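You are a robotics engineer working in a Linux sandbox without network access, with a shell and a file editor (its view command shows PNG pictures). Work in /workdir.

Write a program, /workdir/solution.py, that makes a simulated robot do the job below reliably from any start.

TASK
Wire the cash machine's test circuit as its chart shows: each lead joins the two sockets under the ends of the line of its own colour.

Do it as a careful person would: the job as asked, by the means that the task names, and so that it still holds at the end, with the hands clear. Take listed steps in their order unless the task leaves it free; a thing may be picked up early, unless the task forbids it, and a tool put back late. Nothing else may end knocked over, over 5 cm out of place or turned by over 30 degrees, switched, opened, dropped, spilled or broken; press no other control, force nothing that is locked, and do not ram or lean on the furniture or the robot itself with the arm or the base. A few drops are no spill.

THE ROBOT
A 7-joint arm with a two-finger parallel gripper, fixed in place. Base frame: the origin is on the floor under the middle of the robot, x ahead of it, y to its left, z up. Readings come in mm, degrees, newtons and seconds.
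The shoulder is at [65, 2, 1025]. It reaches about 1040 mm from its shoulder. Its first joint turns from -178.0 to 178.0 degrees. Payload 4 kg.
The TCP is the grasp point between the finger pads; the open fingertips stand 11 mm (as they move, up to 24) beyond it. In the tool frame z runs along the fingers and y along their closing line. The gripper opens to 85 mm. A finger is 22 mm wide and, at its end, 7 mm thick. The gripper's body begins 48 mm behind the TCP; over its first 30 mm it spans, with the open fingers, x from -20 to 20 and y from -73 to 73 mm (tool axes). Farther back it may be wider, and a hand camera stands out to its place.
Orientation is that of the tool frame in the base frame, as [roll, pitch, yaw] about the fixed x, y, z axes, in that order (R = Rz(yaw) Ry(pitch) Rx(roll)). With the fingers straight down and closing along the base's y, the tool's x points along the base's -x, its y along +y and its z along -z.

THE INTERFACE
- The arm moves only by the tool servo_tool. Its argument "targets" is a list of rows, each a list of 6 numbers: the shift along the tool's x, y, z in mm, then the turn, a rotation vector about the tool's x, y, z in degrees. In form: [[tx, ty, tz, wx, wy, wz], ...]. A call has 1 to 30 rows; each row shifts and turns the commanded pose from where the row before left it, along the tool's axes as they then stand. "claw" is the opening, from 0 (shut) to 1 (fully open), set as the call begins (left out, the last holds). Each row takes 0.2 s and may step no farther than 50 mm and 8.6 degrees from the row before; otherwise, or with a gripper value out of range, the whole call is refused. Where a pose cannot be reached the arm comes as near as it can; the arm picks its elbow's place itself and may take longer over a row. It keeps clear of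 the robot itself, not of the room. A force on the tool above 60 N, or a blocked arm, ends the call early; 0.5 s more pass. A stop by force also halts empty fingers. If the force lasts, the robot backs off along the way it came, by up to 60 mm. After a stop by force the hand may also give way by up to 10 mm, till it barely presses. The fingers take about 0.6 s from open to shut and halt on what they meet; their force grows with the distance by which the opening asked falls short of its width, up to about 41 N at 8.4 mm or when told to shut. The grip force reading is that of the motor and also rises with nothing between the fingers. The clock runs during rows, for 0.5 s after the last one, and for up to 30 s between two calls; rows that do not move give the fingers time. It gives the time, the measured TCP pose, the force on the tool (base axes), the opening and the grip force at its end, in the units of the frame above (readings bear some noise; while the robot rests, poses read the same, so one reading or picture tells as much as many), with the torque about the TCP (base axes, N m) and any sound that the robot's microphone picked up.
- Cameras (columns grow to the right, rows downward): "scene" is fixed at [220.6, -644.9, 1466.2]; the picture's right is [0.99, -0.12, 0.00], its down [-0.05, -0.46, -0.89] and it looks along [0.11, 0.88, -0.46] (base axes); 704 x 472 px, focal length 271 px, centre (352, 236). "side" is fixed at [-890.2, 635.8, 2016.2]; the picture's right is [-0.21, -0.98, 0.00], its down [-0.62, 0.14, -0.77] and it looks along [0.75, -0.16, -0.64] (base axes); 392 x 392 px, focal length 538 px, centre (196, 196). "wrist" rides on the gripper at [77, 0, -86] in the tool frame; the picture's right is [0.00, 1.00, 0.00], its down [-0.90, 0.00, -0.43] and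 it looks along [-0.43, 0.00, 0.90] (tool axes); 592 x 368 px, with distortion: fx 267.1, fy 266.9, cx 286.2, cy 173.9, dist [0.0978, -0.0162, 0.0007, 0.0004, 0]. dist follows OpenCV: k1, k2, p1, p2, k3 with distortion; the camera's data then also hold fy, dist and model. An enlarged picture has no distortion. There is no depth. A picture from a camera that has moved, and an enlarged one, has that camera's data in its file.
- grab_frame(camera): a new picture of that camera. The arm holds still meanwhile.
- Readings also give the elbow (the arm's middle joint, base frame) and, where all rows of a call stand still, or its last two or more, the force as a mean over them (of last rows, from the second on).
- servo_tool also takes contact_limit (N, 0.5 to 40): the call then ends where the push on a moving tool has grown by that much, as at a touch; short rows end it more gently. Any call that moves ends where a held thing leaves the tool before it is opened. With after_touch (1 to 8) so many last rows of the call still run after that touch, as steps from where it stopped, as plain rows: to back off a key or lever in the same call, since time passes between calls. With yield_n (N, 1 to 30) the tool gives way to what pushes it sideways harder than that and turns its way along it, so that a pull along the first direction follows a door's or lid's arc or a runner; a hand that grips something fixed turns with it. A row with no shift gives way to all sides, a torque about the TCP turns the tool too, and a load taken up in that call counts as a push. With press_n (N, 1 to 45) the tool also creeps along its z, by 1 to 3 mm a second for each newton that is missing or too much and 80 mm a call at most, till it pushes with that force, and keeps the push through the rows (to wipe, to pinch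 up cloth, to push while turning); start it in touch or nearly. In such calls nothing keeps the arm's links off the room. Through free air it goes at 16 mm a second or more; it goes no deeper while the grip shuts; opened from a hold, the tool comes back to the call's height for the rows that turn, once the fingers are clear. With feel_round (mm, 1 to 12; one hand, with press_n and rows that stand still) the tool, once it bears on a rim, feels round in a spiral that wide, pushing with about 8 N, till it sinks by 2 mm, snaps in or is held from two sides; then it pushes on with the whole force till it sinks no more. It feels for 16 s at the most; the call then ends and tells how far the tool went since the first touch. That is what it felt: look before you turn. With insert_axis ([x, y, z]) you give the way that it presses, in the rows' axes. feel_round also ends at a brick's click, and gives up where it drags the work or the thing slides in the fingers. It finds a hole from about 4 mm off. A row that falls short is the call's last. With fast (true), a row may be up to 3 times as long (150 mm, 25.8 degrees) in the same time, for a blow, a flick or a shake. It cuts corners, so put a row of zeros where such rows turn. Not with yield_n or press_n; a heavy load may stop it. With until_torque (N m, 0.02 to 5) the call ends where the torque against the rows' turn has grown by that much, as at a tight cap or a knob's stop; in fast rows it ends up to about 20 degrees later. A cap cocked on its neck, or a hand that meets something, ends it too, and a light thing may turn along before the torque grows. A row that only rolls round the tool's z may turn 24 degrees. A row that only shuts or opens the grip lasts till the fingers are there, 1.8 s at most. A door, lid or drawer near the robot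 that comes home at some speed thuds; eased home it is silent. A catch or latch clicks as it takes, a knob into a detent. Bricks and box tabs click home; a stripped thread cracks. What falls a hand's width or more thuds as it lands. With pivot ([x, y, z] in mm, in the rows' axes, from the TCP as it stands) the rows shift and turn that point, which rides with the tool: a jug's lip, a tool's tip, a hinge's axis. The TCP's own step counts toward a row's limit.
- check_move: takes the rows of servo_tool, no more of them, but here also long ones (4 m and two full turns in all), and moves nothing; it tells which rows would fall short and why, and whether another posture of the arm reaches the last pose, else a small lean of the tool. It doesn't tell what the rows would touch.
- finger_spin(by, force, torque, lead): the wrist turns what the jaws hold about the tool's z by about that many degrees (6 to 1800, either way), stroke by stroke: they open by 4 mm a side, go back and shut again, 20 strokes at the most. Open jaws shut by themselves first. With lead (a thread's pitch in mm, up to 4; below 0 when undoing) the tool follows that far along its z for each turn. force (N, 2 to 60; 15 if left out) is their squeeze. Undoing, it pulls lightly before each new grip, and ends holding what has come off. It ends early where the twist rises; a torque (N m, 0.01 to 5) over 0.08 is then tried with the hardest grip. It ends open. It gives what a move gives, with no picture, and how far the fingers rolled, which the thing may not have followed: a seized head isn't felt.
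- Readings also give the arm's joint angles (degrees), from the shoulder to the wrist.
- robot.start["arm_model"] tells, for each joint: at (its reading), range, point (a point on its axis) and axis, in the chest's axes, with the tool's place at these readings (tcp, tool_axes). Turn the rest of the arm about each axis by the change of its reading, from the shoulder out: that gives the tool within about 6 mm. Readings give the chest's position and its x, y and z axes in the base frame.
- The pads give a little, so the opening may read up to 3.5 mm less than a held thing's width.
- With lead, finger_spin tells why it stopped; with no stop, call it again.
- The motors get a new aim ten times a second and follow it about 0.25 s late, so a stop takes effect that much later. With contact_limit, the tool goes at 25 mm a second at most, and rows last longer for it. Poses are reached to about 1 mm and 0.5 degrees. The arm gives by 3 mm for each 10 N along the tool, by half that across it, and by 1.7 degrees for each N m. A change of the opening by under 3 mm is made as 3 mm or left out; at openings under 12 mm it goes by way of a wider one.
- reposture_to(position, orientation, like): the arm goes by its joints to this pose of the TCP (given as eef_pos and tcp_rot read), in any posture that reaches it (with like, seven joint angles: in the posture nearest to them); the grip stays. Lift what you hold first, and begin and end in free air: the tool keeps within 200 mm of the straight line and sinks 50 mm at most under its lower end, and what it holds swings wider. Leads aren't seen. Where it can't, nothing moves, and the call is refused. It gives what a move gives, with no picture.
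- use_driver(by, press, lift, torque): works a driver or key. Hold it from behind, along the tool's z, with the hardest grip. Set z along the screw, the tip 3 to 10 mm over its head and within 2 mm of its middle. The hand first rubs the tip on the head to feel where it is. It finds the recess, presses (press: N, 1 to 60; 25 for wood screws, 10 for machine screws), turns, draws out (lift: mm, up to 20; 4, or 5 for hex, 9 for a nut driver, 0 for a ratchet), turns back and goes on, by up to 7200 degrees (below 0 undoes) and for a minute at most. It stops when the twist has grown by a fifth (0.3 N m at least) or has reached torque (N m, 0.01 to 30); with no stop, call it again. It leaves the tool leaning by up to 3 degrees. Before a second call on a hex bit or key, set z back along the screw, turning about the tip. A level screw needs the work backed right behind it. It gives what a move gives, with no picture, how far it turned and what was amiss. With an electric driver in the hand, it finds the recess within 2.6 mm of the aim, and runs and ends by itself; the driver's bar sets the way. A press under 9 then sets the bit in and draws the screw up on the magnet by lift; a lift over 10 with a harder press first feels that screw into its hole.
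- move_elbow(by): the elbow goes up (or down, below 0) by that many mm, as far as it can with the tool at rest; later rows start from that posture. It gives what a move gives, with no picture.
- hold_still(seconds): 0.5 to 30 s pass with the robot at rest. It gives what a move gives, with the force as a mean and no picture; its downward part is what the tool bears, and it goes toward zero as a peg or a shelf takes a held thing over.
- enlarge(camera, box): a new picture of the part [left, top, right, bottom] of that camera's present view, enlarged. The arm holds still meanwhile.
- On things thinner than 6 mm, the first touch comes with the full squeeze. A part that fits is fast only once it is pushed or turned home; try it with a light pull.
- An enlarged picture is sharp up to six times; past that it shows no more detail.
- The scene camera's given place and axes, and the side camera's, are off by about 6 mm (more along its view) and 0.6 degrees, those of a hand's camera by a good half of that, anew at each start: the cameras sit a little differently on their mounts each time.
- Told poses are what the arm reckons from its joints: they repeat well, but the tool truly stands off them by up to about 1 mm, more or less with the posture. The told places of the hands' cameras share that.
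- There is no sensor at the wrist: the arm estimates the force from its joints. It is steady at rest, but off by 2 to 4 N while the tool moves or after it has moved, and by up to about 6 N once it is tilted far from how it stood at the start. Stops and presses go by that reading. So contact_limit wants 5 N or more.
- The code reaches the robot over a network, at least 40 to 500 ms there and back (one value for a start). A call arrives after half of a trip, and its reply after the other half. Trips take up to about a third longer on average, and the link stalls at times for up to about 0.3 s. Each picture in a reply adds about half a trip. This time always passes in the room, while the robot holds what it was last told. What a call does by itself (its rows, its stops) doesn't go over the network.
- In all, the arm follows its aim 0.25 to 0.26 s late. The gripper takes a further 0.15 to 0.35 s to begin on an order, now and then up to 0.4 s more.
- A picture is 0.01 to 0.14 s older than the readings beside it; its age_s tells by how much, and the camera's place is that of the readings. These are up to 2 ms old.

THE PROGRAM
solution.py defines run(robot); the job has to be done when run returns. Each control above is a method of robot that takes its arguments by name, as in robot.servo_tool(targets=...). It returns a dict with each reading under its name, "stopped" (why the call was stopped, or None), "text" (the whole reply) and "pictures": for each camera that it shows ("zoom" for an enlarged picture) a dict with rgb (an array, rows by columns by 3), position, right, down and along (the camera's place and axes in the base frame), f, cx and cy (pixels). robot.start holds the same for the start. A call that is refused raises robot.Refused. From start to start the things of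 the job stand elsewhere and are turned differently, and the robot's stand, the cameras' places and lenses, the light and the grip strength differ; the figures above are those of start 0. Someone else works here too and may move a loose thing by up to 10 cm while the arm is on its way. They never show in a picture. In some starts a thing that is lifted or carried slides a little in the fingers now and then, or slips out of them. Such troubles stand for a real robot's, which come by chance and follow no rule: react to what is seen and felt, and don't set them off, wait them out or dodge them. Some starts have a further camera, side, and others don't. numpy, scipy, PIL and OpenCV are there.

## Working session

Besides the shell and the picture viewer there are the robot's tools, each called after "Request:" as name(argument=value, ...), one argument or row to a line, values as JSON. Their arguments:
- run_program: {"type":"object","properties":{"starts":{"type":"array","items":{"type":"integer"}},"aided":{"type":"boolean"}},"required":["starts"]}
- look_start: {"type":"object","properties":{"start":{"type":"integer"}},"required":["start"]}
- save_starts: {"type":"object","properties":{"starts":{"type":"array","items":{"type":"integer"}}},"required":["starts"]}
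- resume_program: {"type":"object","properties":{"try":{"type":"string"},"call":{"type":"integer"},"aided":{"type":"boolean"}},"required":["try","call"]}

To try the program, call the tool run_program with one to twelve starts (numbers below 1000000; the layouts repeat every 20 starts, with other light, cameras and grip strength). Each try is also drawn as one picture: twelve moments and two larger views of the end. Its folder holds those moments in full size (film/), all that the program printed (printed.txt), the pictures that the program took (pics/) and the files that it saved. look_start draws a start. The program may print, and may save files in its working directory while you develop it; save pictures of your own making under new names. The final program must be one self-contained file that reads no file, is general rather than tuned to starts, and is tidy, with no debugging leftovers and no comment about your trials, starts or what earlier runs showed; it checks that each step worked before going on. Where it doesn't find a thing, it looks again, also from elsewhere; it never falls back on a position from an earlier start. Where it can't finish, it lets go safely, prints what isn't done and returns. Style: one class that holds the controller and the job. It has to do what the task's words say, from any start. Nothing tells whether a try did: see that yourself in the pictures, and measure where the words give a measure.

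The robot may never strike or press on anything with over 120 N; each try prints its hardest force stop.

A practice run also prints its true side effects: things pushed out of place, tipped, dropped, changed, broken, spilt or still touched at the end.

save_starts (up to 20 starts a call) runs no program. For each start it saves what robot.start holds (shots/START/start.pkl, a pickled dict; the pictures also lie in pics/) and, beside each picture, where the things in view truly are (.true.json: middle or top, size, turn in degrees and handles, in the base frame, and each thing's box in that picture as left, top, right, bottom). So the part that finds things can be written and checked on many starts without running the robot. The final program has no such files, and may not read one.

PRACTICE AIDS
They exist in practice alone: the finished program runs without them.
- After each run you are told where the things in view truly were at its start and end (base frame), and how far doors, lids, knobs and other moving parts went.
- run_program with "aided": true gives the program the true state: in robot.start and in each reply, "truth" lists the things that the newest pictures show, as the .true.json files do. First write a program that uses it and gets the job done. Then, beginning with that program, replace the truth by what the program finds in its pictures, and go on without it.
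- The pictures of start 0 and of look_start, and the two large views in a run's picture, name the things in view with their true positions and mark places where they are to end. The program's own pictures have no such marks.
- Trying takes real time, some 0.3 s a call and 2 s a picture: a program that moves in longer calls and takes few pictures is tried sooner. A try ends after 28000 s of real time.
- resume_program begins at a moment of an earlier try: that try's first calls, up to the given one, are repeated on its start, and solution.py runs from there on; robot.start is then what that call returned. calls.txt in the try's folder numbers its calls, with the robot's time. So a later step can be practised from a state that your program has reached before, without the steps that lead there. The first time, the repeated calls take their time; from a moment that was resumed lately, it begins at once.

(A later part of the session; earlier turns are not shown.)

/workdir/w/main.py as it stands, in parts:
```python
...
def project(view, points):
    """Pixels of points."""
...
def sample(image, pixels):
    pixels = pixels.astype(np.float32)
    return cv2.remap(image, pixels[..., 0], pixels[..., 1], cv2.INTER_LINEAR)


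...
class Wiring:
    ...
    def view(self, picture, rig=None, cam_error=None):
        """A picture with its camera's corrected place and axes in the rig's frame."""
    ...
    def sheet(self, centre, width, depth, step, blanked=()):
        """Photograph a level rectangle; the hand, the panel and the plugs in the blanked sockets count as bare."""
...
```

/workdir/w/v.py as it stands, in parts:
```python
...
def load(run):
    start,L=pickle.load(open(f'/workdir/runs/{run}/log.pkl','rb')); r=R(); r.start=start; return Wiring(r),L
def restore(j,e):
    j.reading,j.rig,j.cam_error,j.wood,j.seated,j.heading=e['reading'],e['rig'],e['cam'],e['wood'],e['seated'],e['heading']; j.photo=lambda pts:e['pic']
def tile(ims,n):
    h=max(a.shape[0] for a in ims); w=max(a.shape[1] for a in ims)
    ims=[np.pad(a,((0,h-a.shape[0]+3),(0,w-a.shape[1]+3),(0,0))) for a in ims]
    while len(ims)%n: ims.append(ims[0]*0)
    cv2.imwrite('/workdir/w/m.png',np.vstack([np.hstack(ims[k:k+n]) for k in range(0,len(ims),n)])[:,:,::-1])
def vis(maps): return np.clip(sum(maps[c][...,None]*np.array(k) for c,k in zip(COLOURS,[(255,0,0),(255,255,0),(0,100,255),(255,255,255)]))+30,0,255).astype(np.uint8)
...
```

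View /workdir/w/m.png

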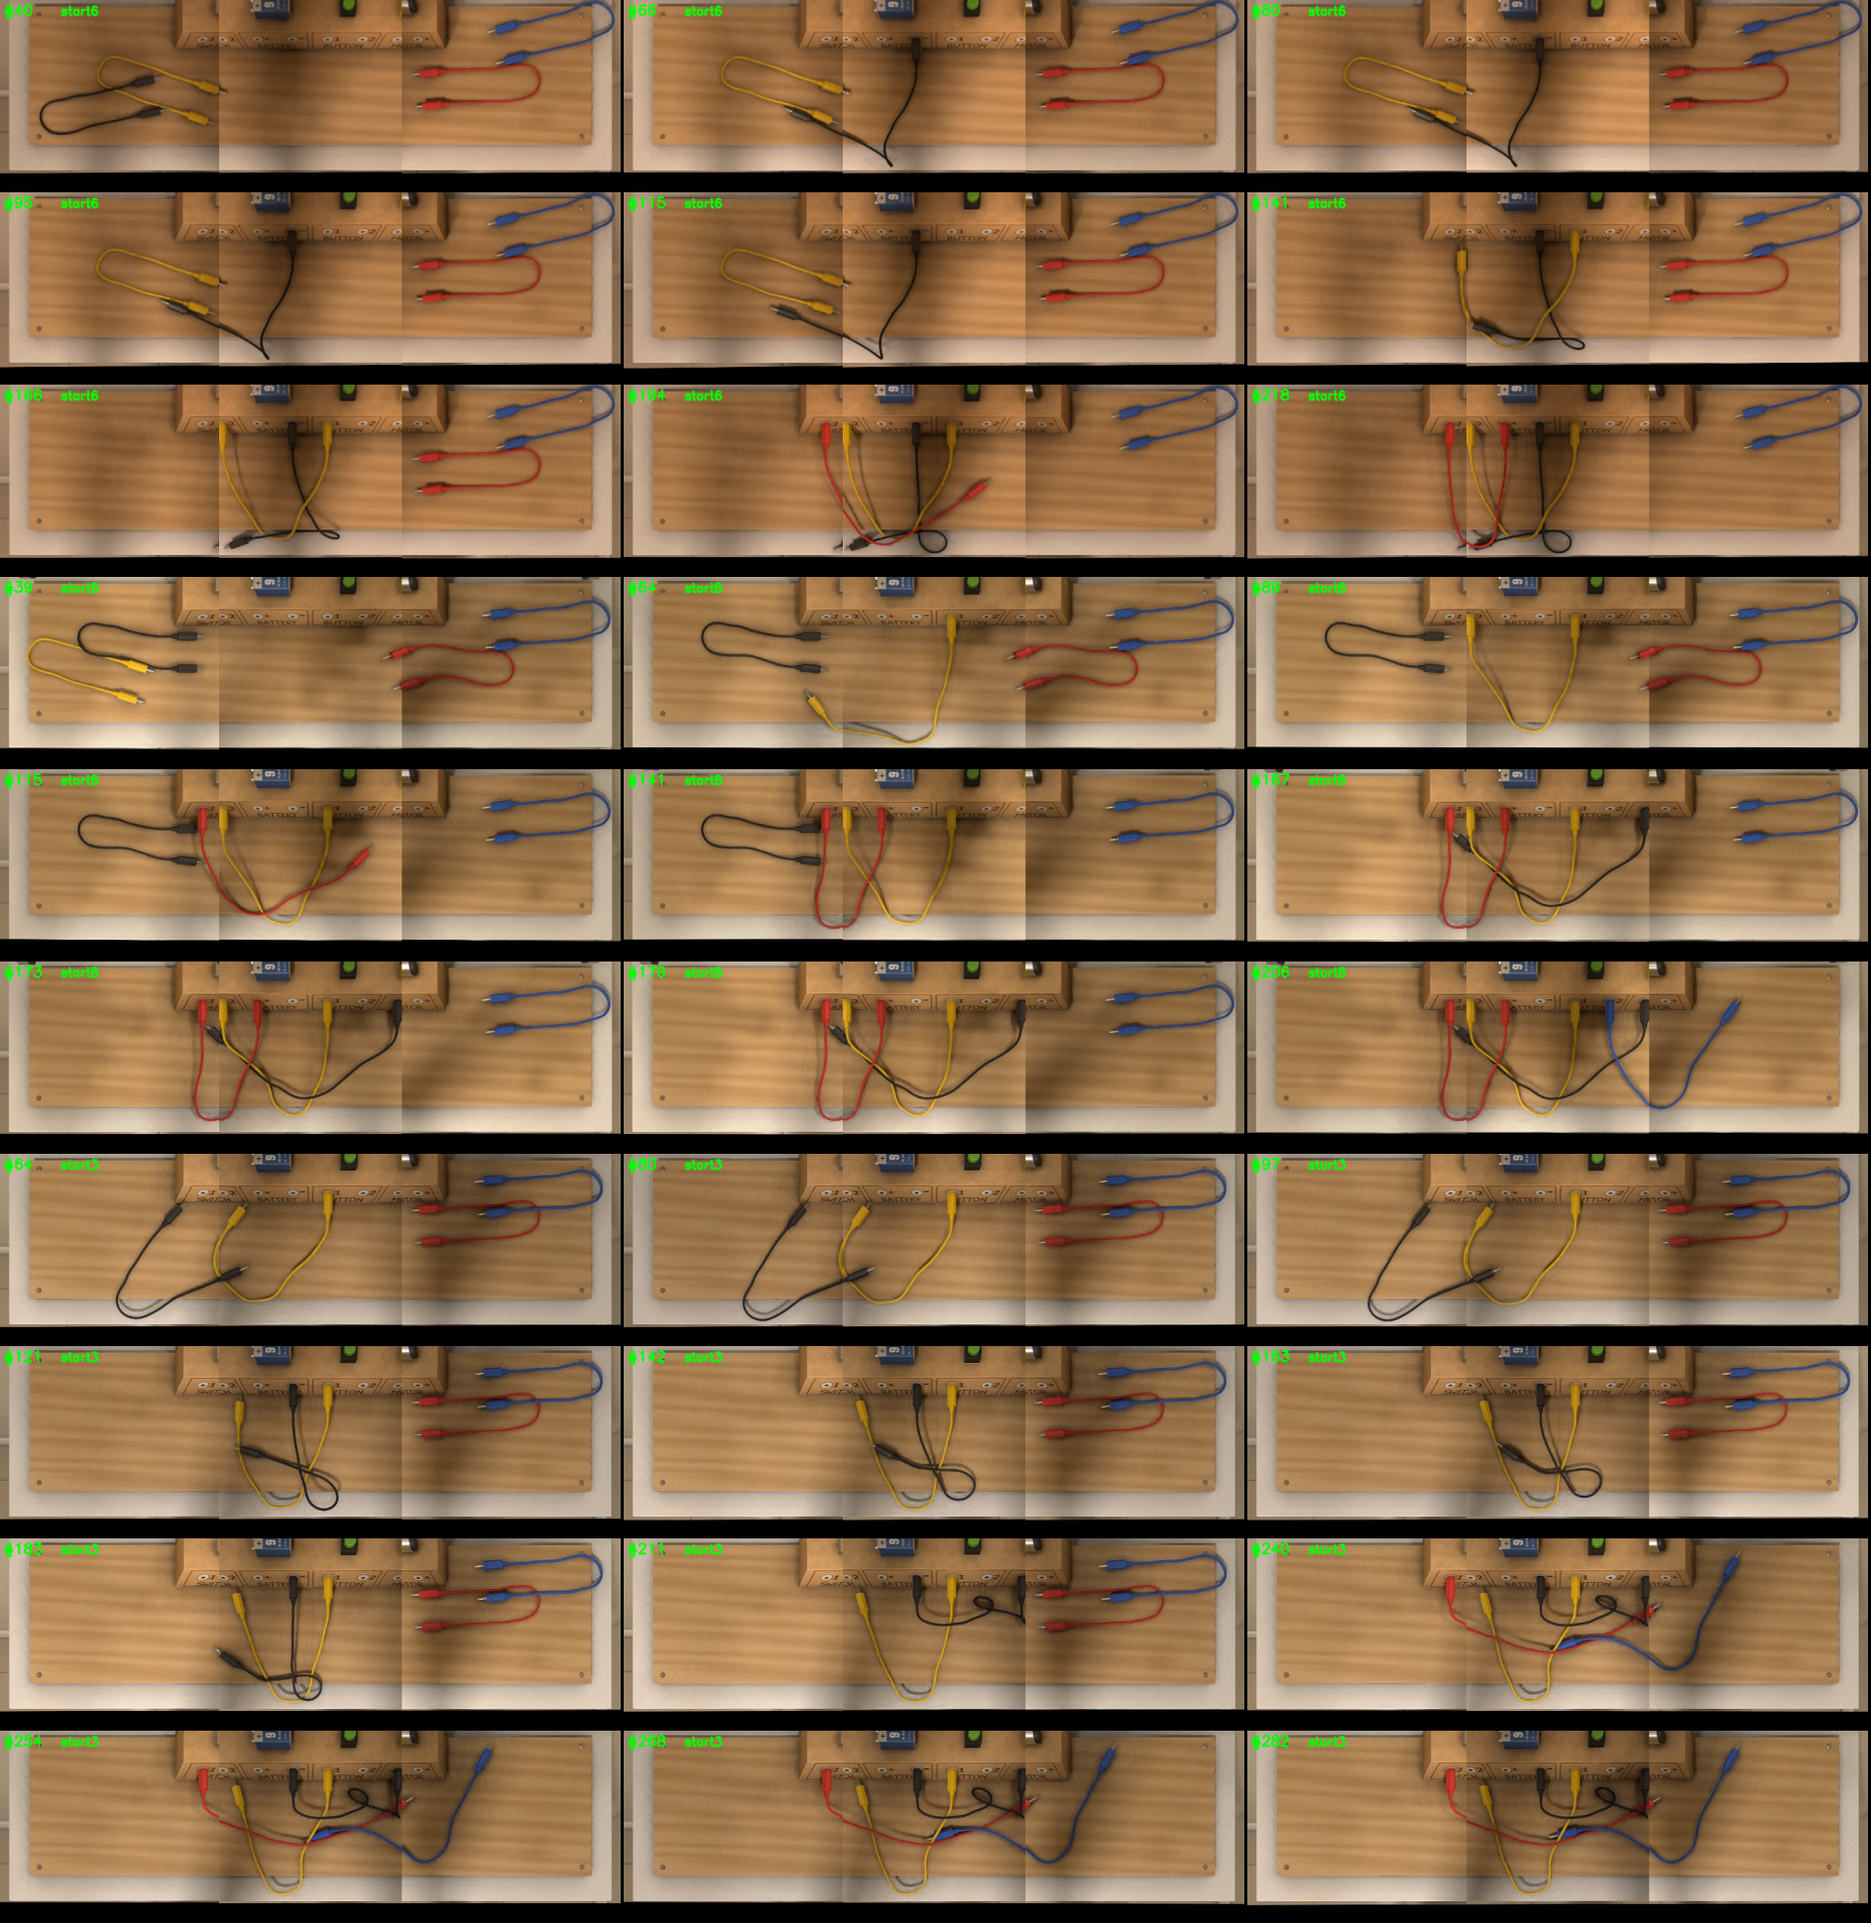

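```bash
cd /workdir/w && cat > b2.py <<'E'
from v import *
ims=[]
for run,k,x in [('014_start5',1,-270),('015_start6',1,-270),('015_start4',1,-270),('015_start3',1,-270),('015_start9',30,0),('015_start8',6,0),('015_start2',7,0),('015_start9',1,270)]:
    j,L=load(run); S=[e for e in L if 'survey' in e['who'][:3]][3*k:3*k+3]; e=[e for e in S if e['args'][0][0]==x][0]; restore(j,e)
    sh=j.sheet(*e['args']); rgb=sample(e['pic']['rgb'],project(j.view(e['pic']),sh.points))
    r,g,b=cv2.split(np.log((cv2.GaussianBlur(rgb.astype(np.float32),(0,0),.4)+3)/j.wood).astype(np.float32)); br=np.maximum(r,g)
    shade=cv2.morphologyEx(br,cv2.MORPH_CLOSE,np.ones((23,23)))-br
    G=lambda a:cv2.applyColorMap(np.clip(a*255,0,255).astype(np.uint8),cv2.COLORMAP_TURBO)[:,:,::-1]
    ims+=[rgb,G(shade/1.5),G(b-r+.4),vis(sh.maps)]
tile(ims,4)
E
python3 b2.py
```

```text
(no output)
```

View /workdir/w/m.png

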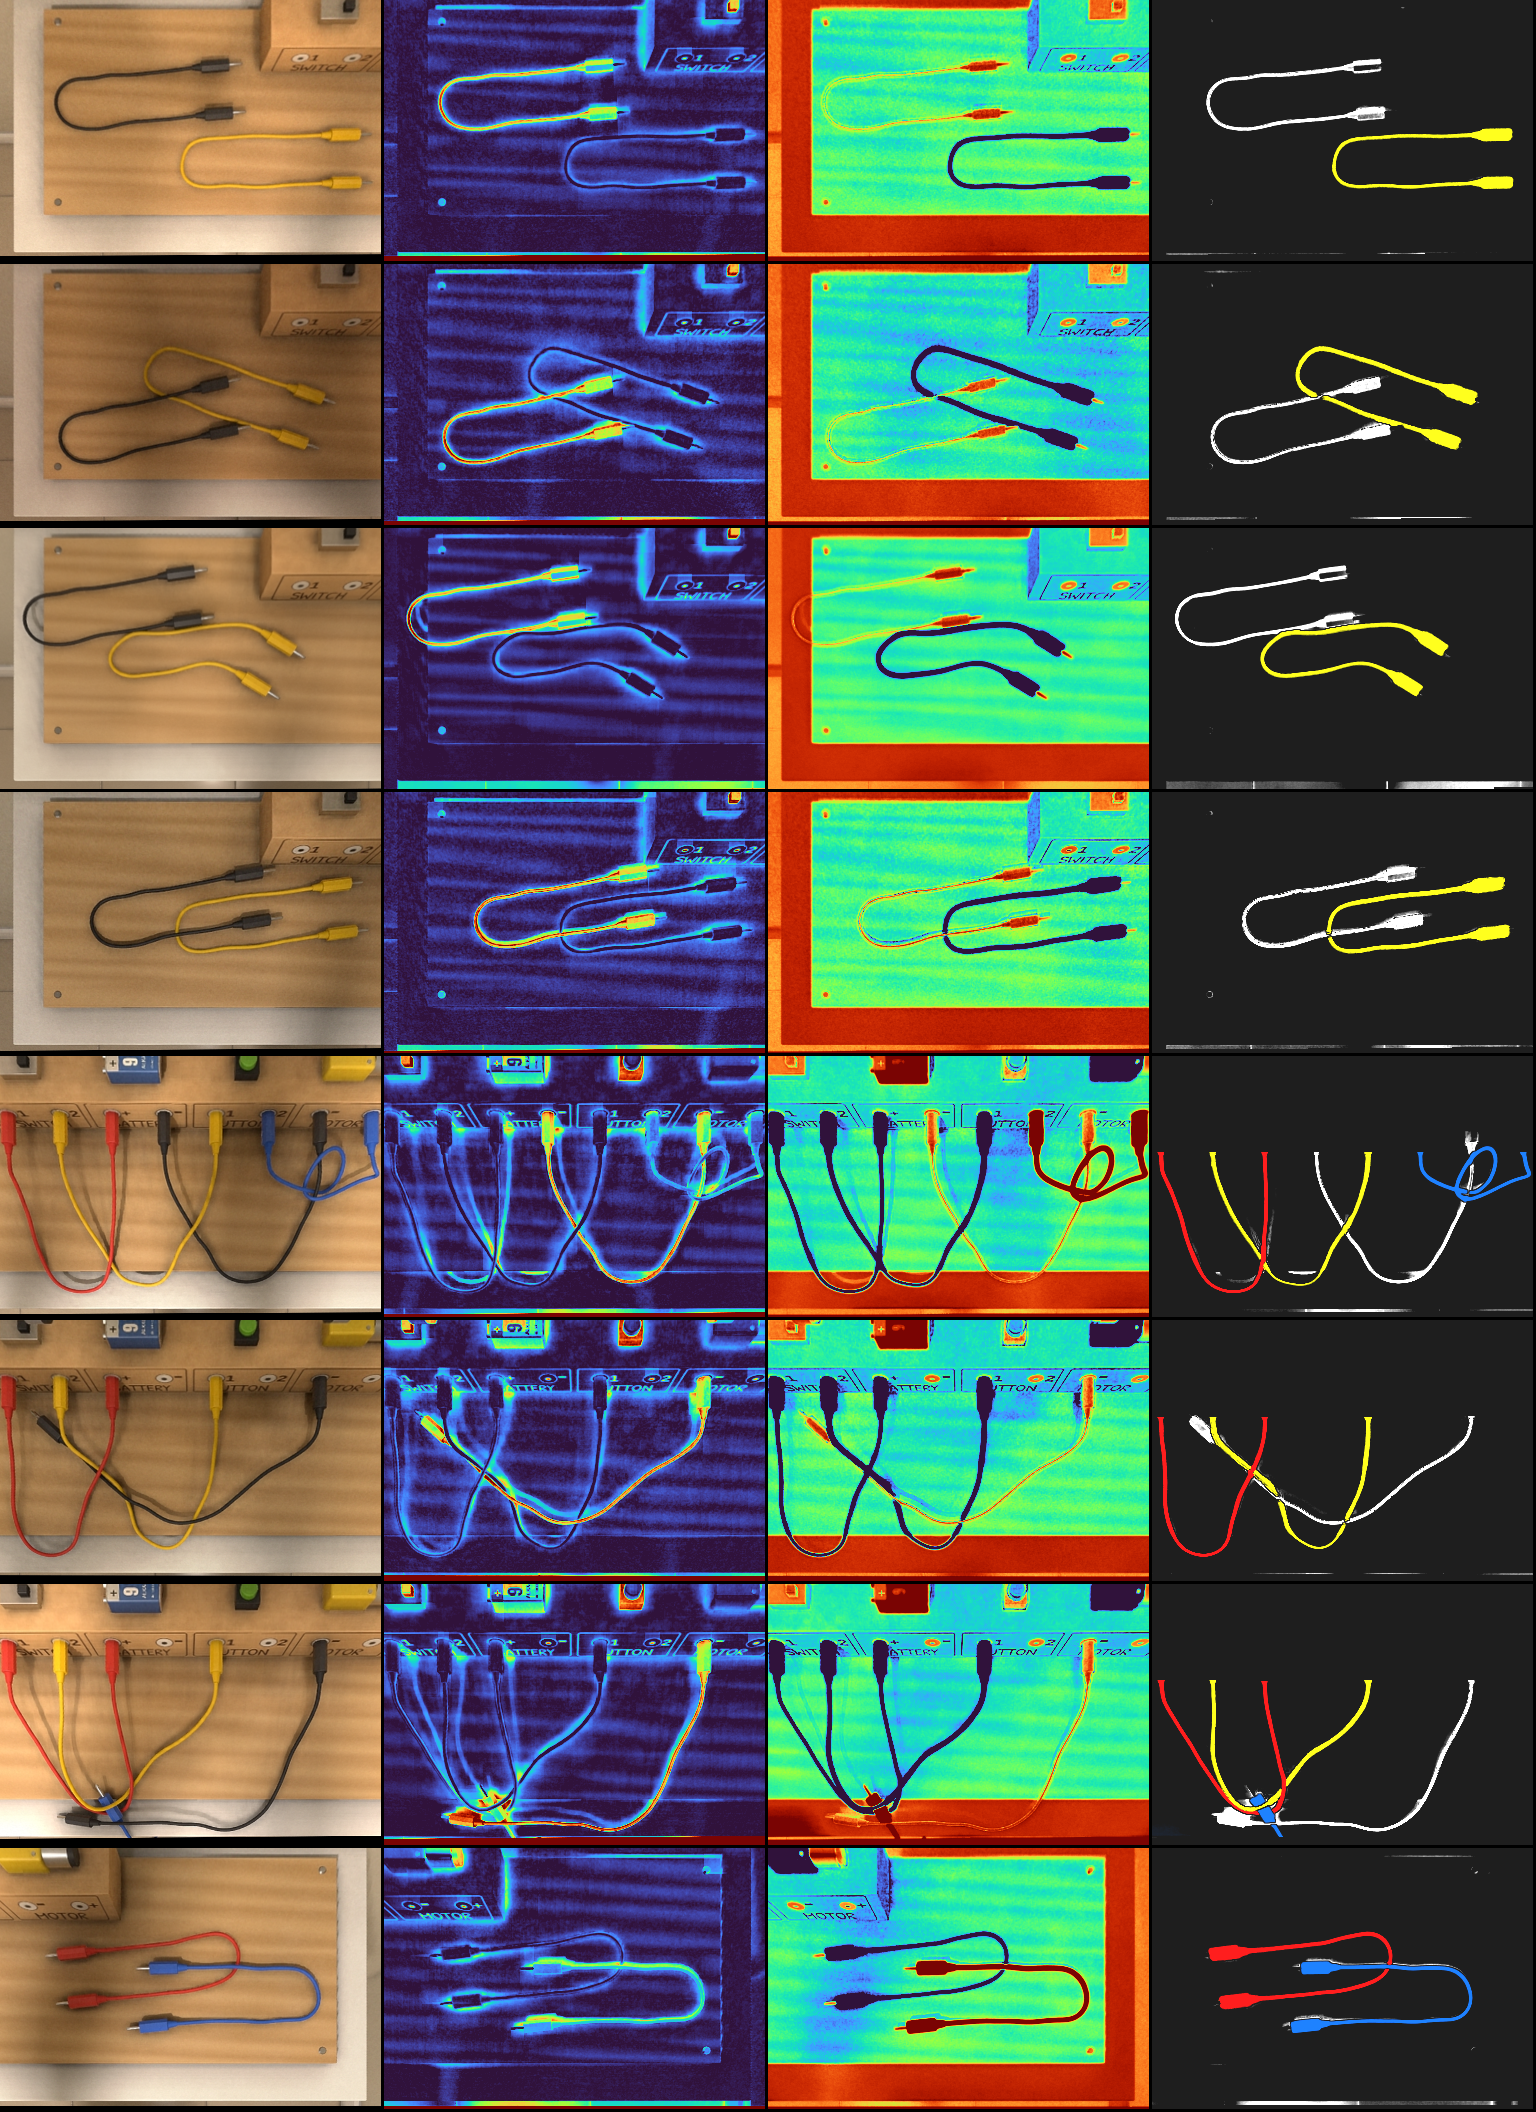

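```bash
cd /workdir/runs && for r in 015_start3 015_start4; do grep -v '^    #' $r/log.txt | grep -e '< .* free' -e 'pinch.* 2.0\]' -e '> set_down' | cut -c1-90 | head -24; done; grep -h 'stopped in' 015_start*/log.txt | sed 's/.*stopped in/stopped in/' | cut -c1-200 | sed 's/row [0-9]*/row N/' | sort | uniq -c; grep -h 'out of reach' 015_start*/log.txt | grep -v move_e | cut -c1-330 | head -8; grep -h -B3 -A6 feel_round 015_start7/log.txt | cut -c1-125 | head -30; grep 'stopped in' 015_start6/calls.txt | head -1
```

```text
< #70 pinch [[-127.9, -47.8, 2.0] -28 24.3] = 6.1
< #74 free [yellow1.32(-107.7,-20.7,6)h-40] = False
< #87 pinch [[-127.1, -48.4, 2.0] -24 24.3] = 6.1
< #91 free [yellow1.25(-107.4,-20.9,6)h-40] = False
< #127 pinch [[-55.5, -97.2, 2.0] -110 24.3] = 2.5
> set_down [[-40.1, -112.6, 2.0] -145.0]
< #135 free [black1.04(-87.6,-86.0,6)h70] = True
< #149 pinch [[-36.2, -105.2, 2.0] 68 24.3] = 2.1
> set_down [[-26.9, -122.5, 2.0] 38.0]
< #157 free [black0.96(-74.9,-84.3,6)h60] = True
< #169 pinch [[-33.3, -111.3, 2.0] 60 24.3] = 2.5
> set_down [[-98.9, -138.0, 2.0] 30.0]
< #177 free [black0.98(-70.8,-88.4,6)h60] = True
< #244 pinch [[96.5, -60.6, 2.0] 120 24.3] = None
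< #248 free [red1.15(130.4,-41.2,6)h-60] = False
< #258 pinch [[89.4, -64.3, 2.0] -64 24.3] = None
< #262 free [red1.18(128.0,-43.2,6)h-60] = False
< #272 pinch [[91.3, -62.9, 2.0] 116 24.3] = None
< #276 free [red1.19(130.0,-42.0,6)h-60] = False
< #290 pinch [[-98.0, -58.3, 2.0] 12 24.3] = 2.9
> set_down [[-171.0, -107.6, 2.0] 12.0]
< #298 free [yellow1.21(-107.0,-25.7,6)h20] = True
< #311 pinch [[58.0, -105.5, 2.0] 80 24.3] = 2.1
> set_down [[-17.0, -138.0, 2.0] 40.0]
< #71 pinch [[-177.9, -99.8, 2.0] 70 24.3] = 3.2
> set_down [[-123.7, -138.0, 2.0] 70.0]
< #79 free [black1.17(-284.2,-24.7,6)h50] = True
< #163 pinch [[-203.4, -92.9, 2.0] 68 24.3] = 2.0
> set_down [[-149.8, -90.4, 2.0] 68.0]
< #171 free [black0.74(-233.6,-77.5,6)h60] = True
< #207 pinch [[-115.3, -107.6, 2.0] 46 24.3] = 2.3
> set_down [[-147.6, -126.6, 2.0] 46.0]
< #215 free [yellow1.21(-137.8,-76.0,6)h30] = True
< #253 free [red1.11(186.5,-109.1,6)h-20] = False
< #269 free [red1.11(186.5,-109.2,6)h-20] = False
< #281 pinch [[-96.8, -74.8, 2.0] 62 24.3] = 5.6
> set_down [[-131.4, -103.4, 2.0] 27.0]
< #289 free [black1.11(-128.3,-62.2,6)h70] = True
< #325 pinch [[28.1, -128.5, 2.0] -76 24.3] = None
< #329 free [red1.03(-40.2,-121.5,6)h80] = False
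< #340 pinch [[27.3, -129.1, 2.0] -82 24.3] = None
< #344 free [red1.06(-40.0,-116.8,6)h70] = False
< #352 free [red1.11(-40.0,-116.5,6)h70] = False
< #360 free [red1.12(-39.6,-116.9,6)h70] = False
< #369 free [red1.09(-39.9,-116.6,6)h70] = False
< #378 free [black0.87(-176.8,-49.3,6)h60] = False
< #386 free [red1.13(-39.4,-117.0,6)h70] = False
< #406 pinch [[27.1, -129.6, 2.0] -82 24.3] = None
      3 stopped in row N: it sank and bears again, or is held from two sides; the commanded pose is now the measured 
     94 stopped in row N: the force on the tool changed by as much as was asked; the commanded pose now lies on the row's line, as far along as the tool got
      1 stopped in row N: the held thing left the tool; the commanded pose is now the measured one
    #145 servo_ {'claw': 1.0} t243 p[-266.2, -73.1, 240.0] aim[0.0, -70.0, 240.0] h0 F[0.6, -0.1, 0.6] w85.2 j[68, 4] out of reach, approached as far as the arm can: row 2 (row 2: the arm would meet the robot's body; short by 31.0 mm and 0.0 degrees) | joints allow a turn about the tool's z of: [0.0, 0.0]
    #233 servo_ {'claw': 1.0} t412 p[-268.1, -72.7, 240.5] aim[0.0, -70.0, 240.0] h0 F[-0.1, 0.4, -0.2] w85.1 j[62, -5] out of reach, approached as far as the arm can: row 2 (row 2: the arm would meet the robot's body; short by 34.0 mm and 0.0 degrees) | joints allow a turn about the tool's z of: [0.0, 0.0]
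    #219 servo_ {'claw': 0.23529411764705882} t385 p[297.3, -29.3, 239.6] aim[305.5, -15.0, 100.0] h100 F[0.4, -1.6, -0.8] w20.5 j[49, 122] out of reach, approached as far as the arm can: row 14 (row 14: joint 4 at its end (1 is at the shoulder); short by 7.0 mm and 7.0 degrees) | joints allow a turn about the tool's z of: [300.
    #220 servo_  t386 p[296.7, -30.3, 239.1] aim[297.3, -29.3, 240.0] h100 F[0.1, 0.6, 0.9] w20.5 j[50, 126] out of reach, approached as far as the arm can: row 1 (row 1: joint 4 at its end (1 is at the shoulder); short by 1.0 mm and 3.0 degrees) | joints allow a turn about the tool's z of: [300.0, -40.0]
    #222 servo_ {'claw': 0.23529411764705882} t390 p[294.7, -31.4, 239.0] aim[305.5, -15.0, 100.0] h100 F[0.2, 0.9, 1.2] w20.5 j[62, 142] out of reach, approached as far as the arm can: row 4 (row 4: joint 4 at its end (1 is at the shoulder); short by 20.0 mm and 0.0 degrees) | joints allow a turn about the tool's z of: [320.0, 
    #225 servo_ {'claw': 0.23529411764705882} t394 p[296.1, -32.6, 239.9] aim[332.8, -10.1, 240.4] h-58 F[0.4, -2.5, -1.1] w20.5 j[71, 129] out of reach, approached as far as the arm can: row 4 (row 4: joint 4 at its end (1 is at the shoulder); short by 4.0 mm and 7.0 degrees) | joints allow a turn about the tool's z of: [310.0,
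    #228 servo_ {'claw': 0.23529411764705882} t402 p[295.9, -34.0, 240.2] aim[336.2, -8.2, 96.0] h-72 F[1.7, -2.0, 0.8] w20.5 j[120, -17] out of reach, approached as far as the arm can: row 2 (row 2: joint 4 at its end (1 is at the shoulder); short by 24.0 mm and 6.0 degrees) | joints allow a turn about the tool's z of: [160.0, 
    #231 servo_ {'claw': 0.23529411764705882} t405 p[298.3, -34.0, 238.7] aim[331.6, -11.2, 239.6] h87 F[0.4, -0.8, -0.7] w20.5 j[123, -13] out of reach, approached as far as the arm can: row 4 (row 4: joint 4 at its end (1 is at the shoulder); short by 3.0 mm and 3.0 degrees) | joints allow a turn about the tool's z of: [160.0,
    #257 servo_ {'contact_limit': 22} t431 p[71.7, -27.0, 49.1] aim[72.0, -1.4, 48.6] h0 F[0.6, -4.7, -2.3] w12.1 j[46, 44] j
    #258 servo_  t432 p[71.9, -30.1, 48.7] aim[72.0, -31.6, 48.6] h0 F[0.8, -1.3, -2.2] w12.1 j[46, 46] joints allow a turn a
    #259 servo_  t433 p[71.9, -32.5, 48.6] aim[72.0, -31.6, 48.6] h0 F[-0.1, -0.8, -1.6] w12.1 j[46, 45] joints allow a turn 
    #260 servo_ {'feel_round': 5} t448 p[72.8, -21.9, 55.7] aim[72.0, -31.6, 48.6] h0 F[-0.1, -4.2, 1.9] w12.1 j[46, 40] mean
    #261 servo_ {'contact_limit': 26} t450 p[71.7, -24.1, 54.0] aim[72.8, 1.0, 55.7] h0 F[-1.5, -5.9, -0.2] w12.1 j[50, 44] j
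    #262 servo_ {'contact_limit': 32} t452 p[71.9, -22.7, 53.6] aim[71.7, 4.6, 54.0] h0 F[-0.7, -5.8, 0.8] w12.1 j[50, 43] jo
< #262 push_home [5 0.6 18.6] = False
    #263 servo_  t454 p[71.3, -41.9, 47.9] aim[72.0, -42.5, 48.6] h0 F[0.1, 0.1, -1.2] w12.1 j[49, 48] joints allow a turn ab
    #264 servo_  t455 p[72.0, -41.8, 74.6] aim[72.0, -42.5, 75.0] h0 F[-1.6, 0.3, -0.7] w12.1 j[50, 47] joints allow a turn a
< #264 open_place [blue1.30(72.0,-42.5,6)h0] = [[170.0, -105.0, 6.0] 0.0]
--
> push_home [2 0.6 18.9]
    #289 servo_ {'contact_limit': 22} t497 p[-72.8, -25.8, 49.1] aim[-72.0, -1.4, 48.9] h0 F[-0.3, -2.3, -0.8] w12.1 j[49, 33
    #290 servo_  t498 p[-72.0, -32.0, 47.9] aim[-72.0, -31.6, 48.9] h0 F[0.5, -1.5, -1.8] w12.1 j[49, 35] joints allow a turn
    #291 servo_ {'feel_round': 5} t508 p[-72.7, -19.3, 49.5] aim[-72.0, -31.6, 48.9] h0 F[-0.2, -3.6, -3.2] w12.1 j[49, 31] m
    #292 servo_ {'contact_limit': 26} t510 p[-72.6, -12.2, 47.7] aim[-72.7, 1.0, 49.5] h0 F[-2.0, -28.0, 2.1] w12.1 j[48, 31]
    #293 servo_  t511 p[-72.5, -12.7, 47.2] aim[-72.6, -12.2, 47.7] h0 F[0.0, -3.7, -1.7] w12.1 j[48, 32] joints allow a turn
< #293 push_home [2 0.6 18.9] = True
    #294 servo_ {'claw': 0.23529411764705882} t512 p[-72.5, -11.8, 47.8] aim[-72.6, -12.2, 47.7] h0 F[-1.2, -1.8, -2.3] w20.0
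    #295 servo_  t514 p[-72.4, -12.0, 47.6] aim[-72.6, -12.2, 47.7] h0 F[-1.2, -1.9, -2.3] w20.0 j[48, 32] mean force: [-2.14
    #296 servo_  t515 p[-72.7, -11.5, 68.1] aim[-72.4, -12.0, 67.6] h0 F[-0.5, -1.2, -2.2] w20.0 j[49, 31] joints allow a tur
```

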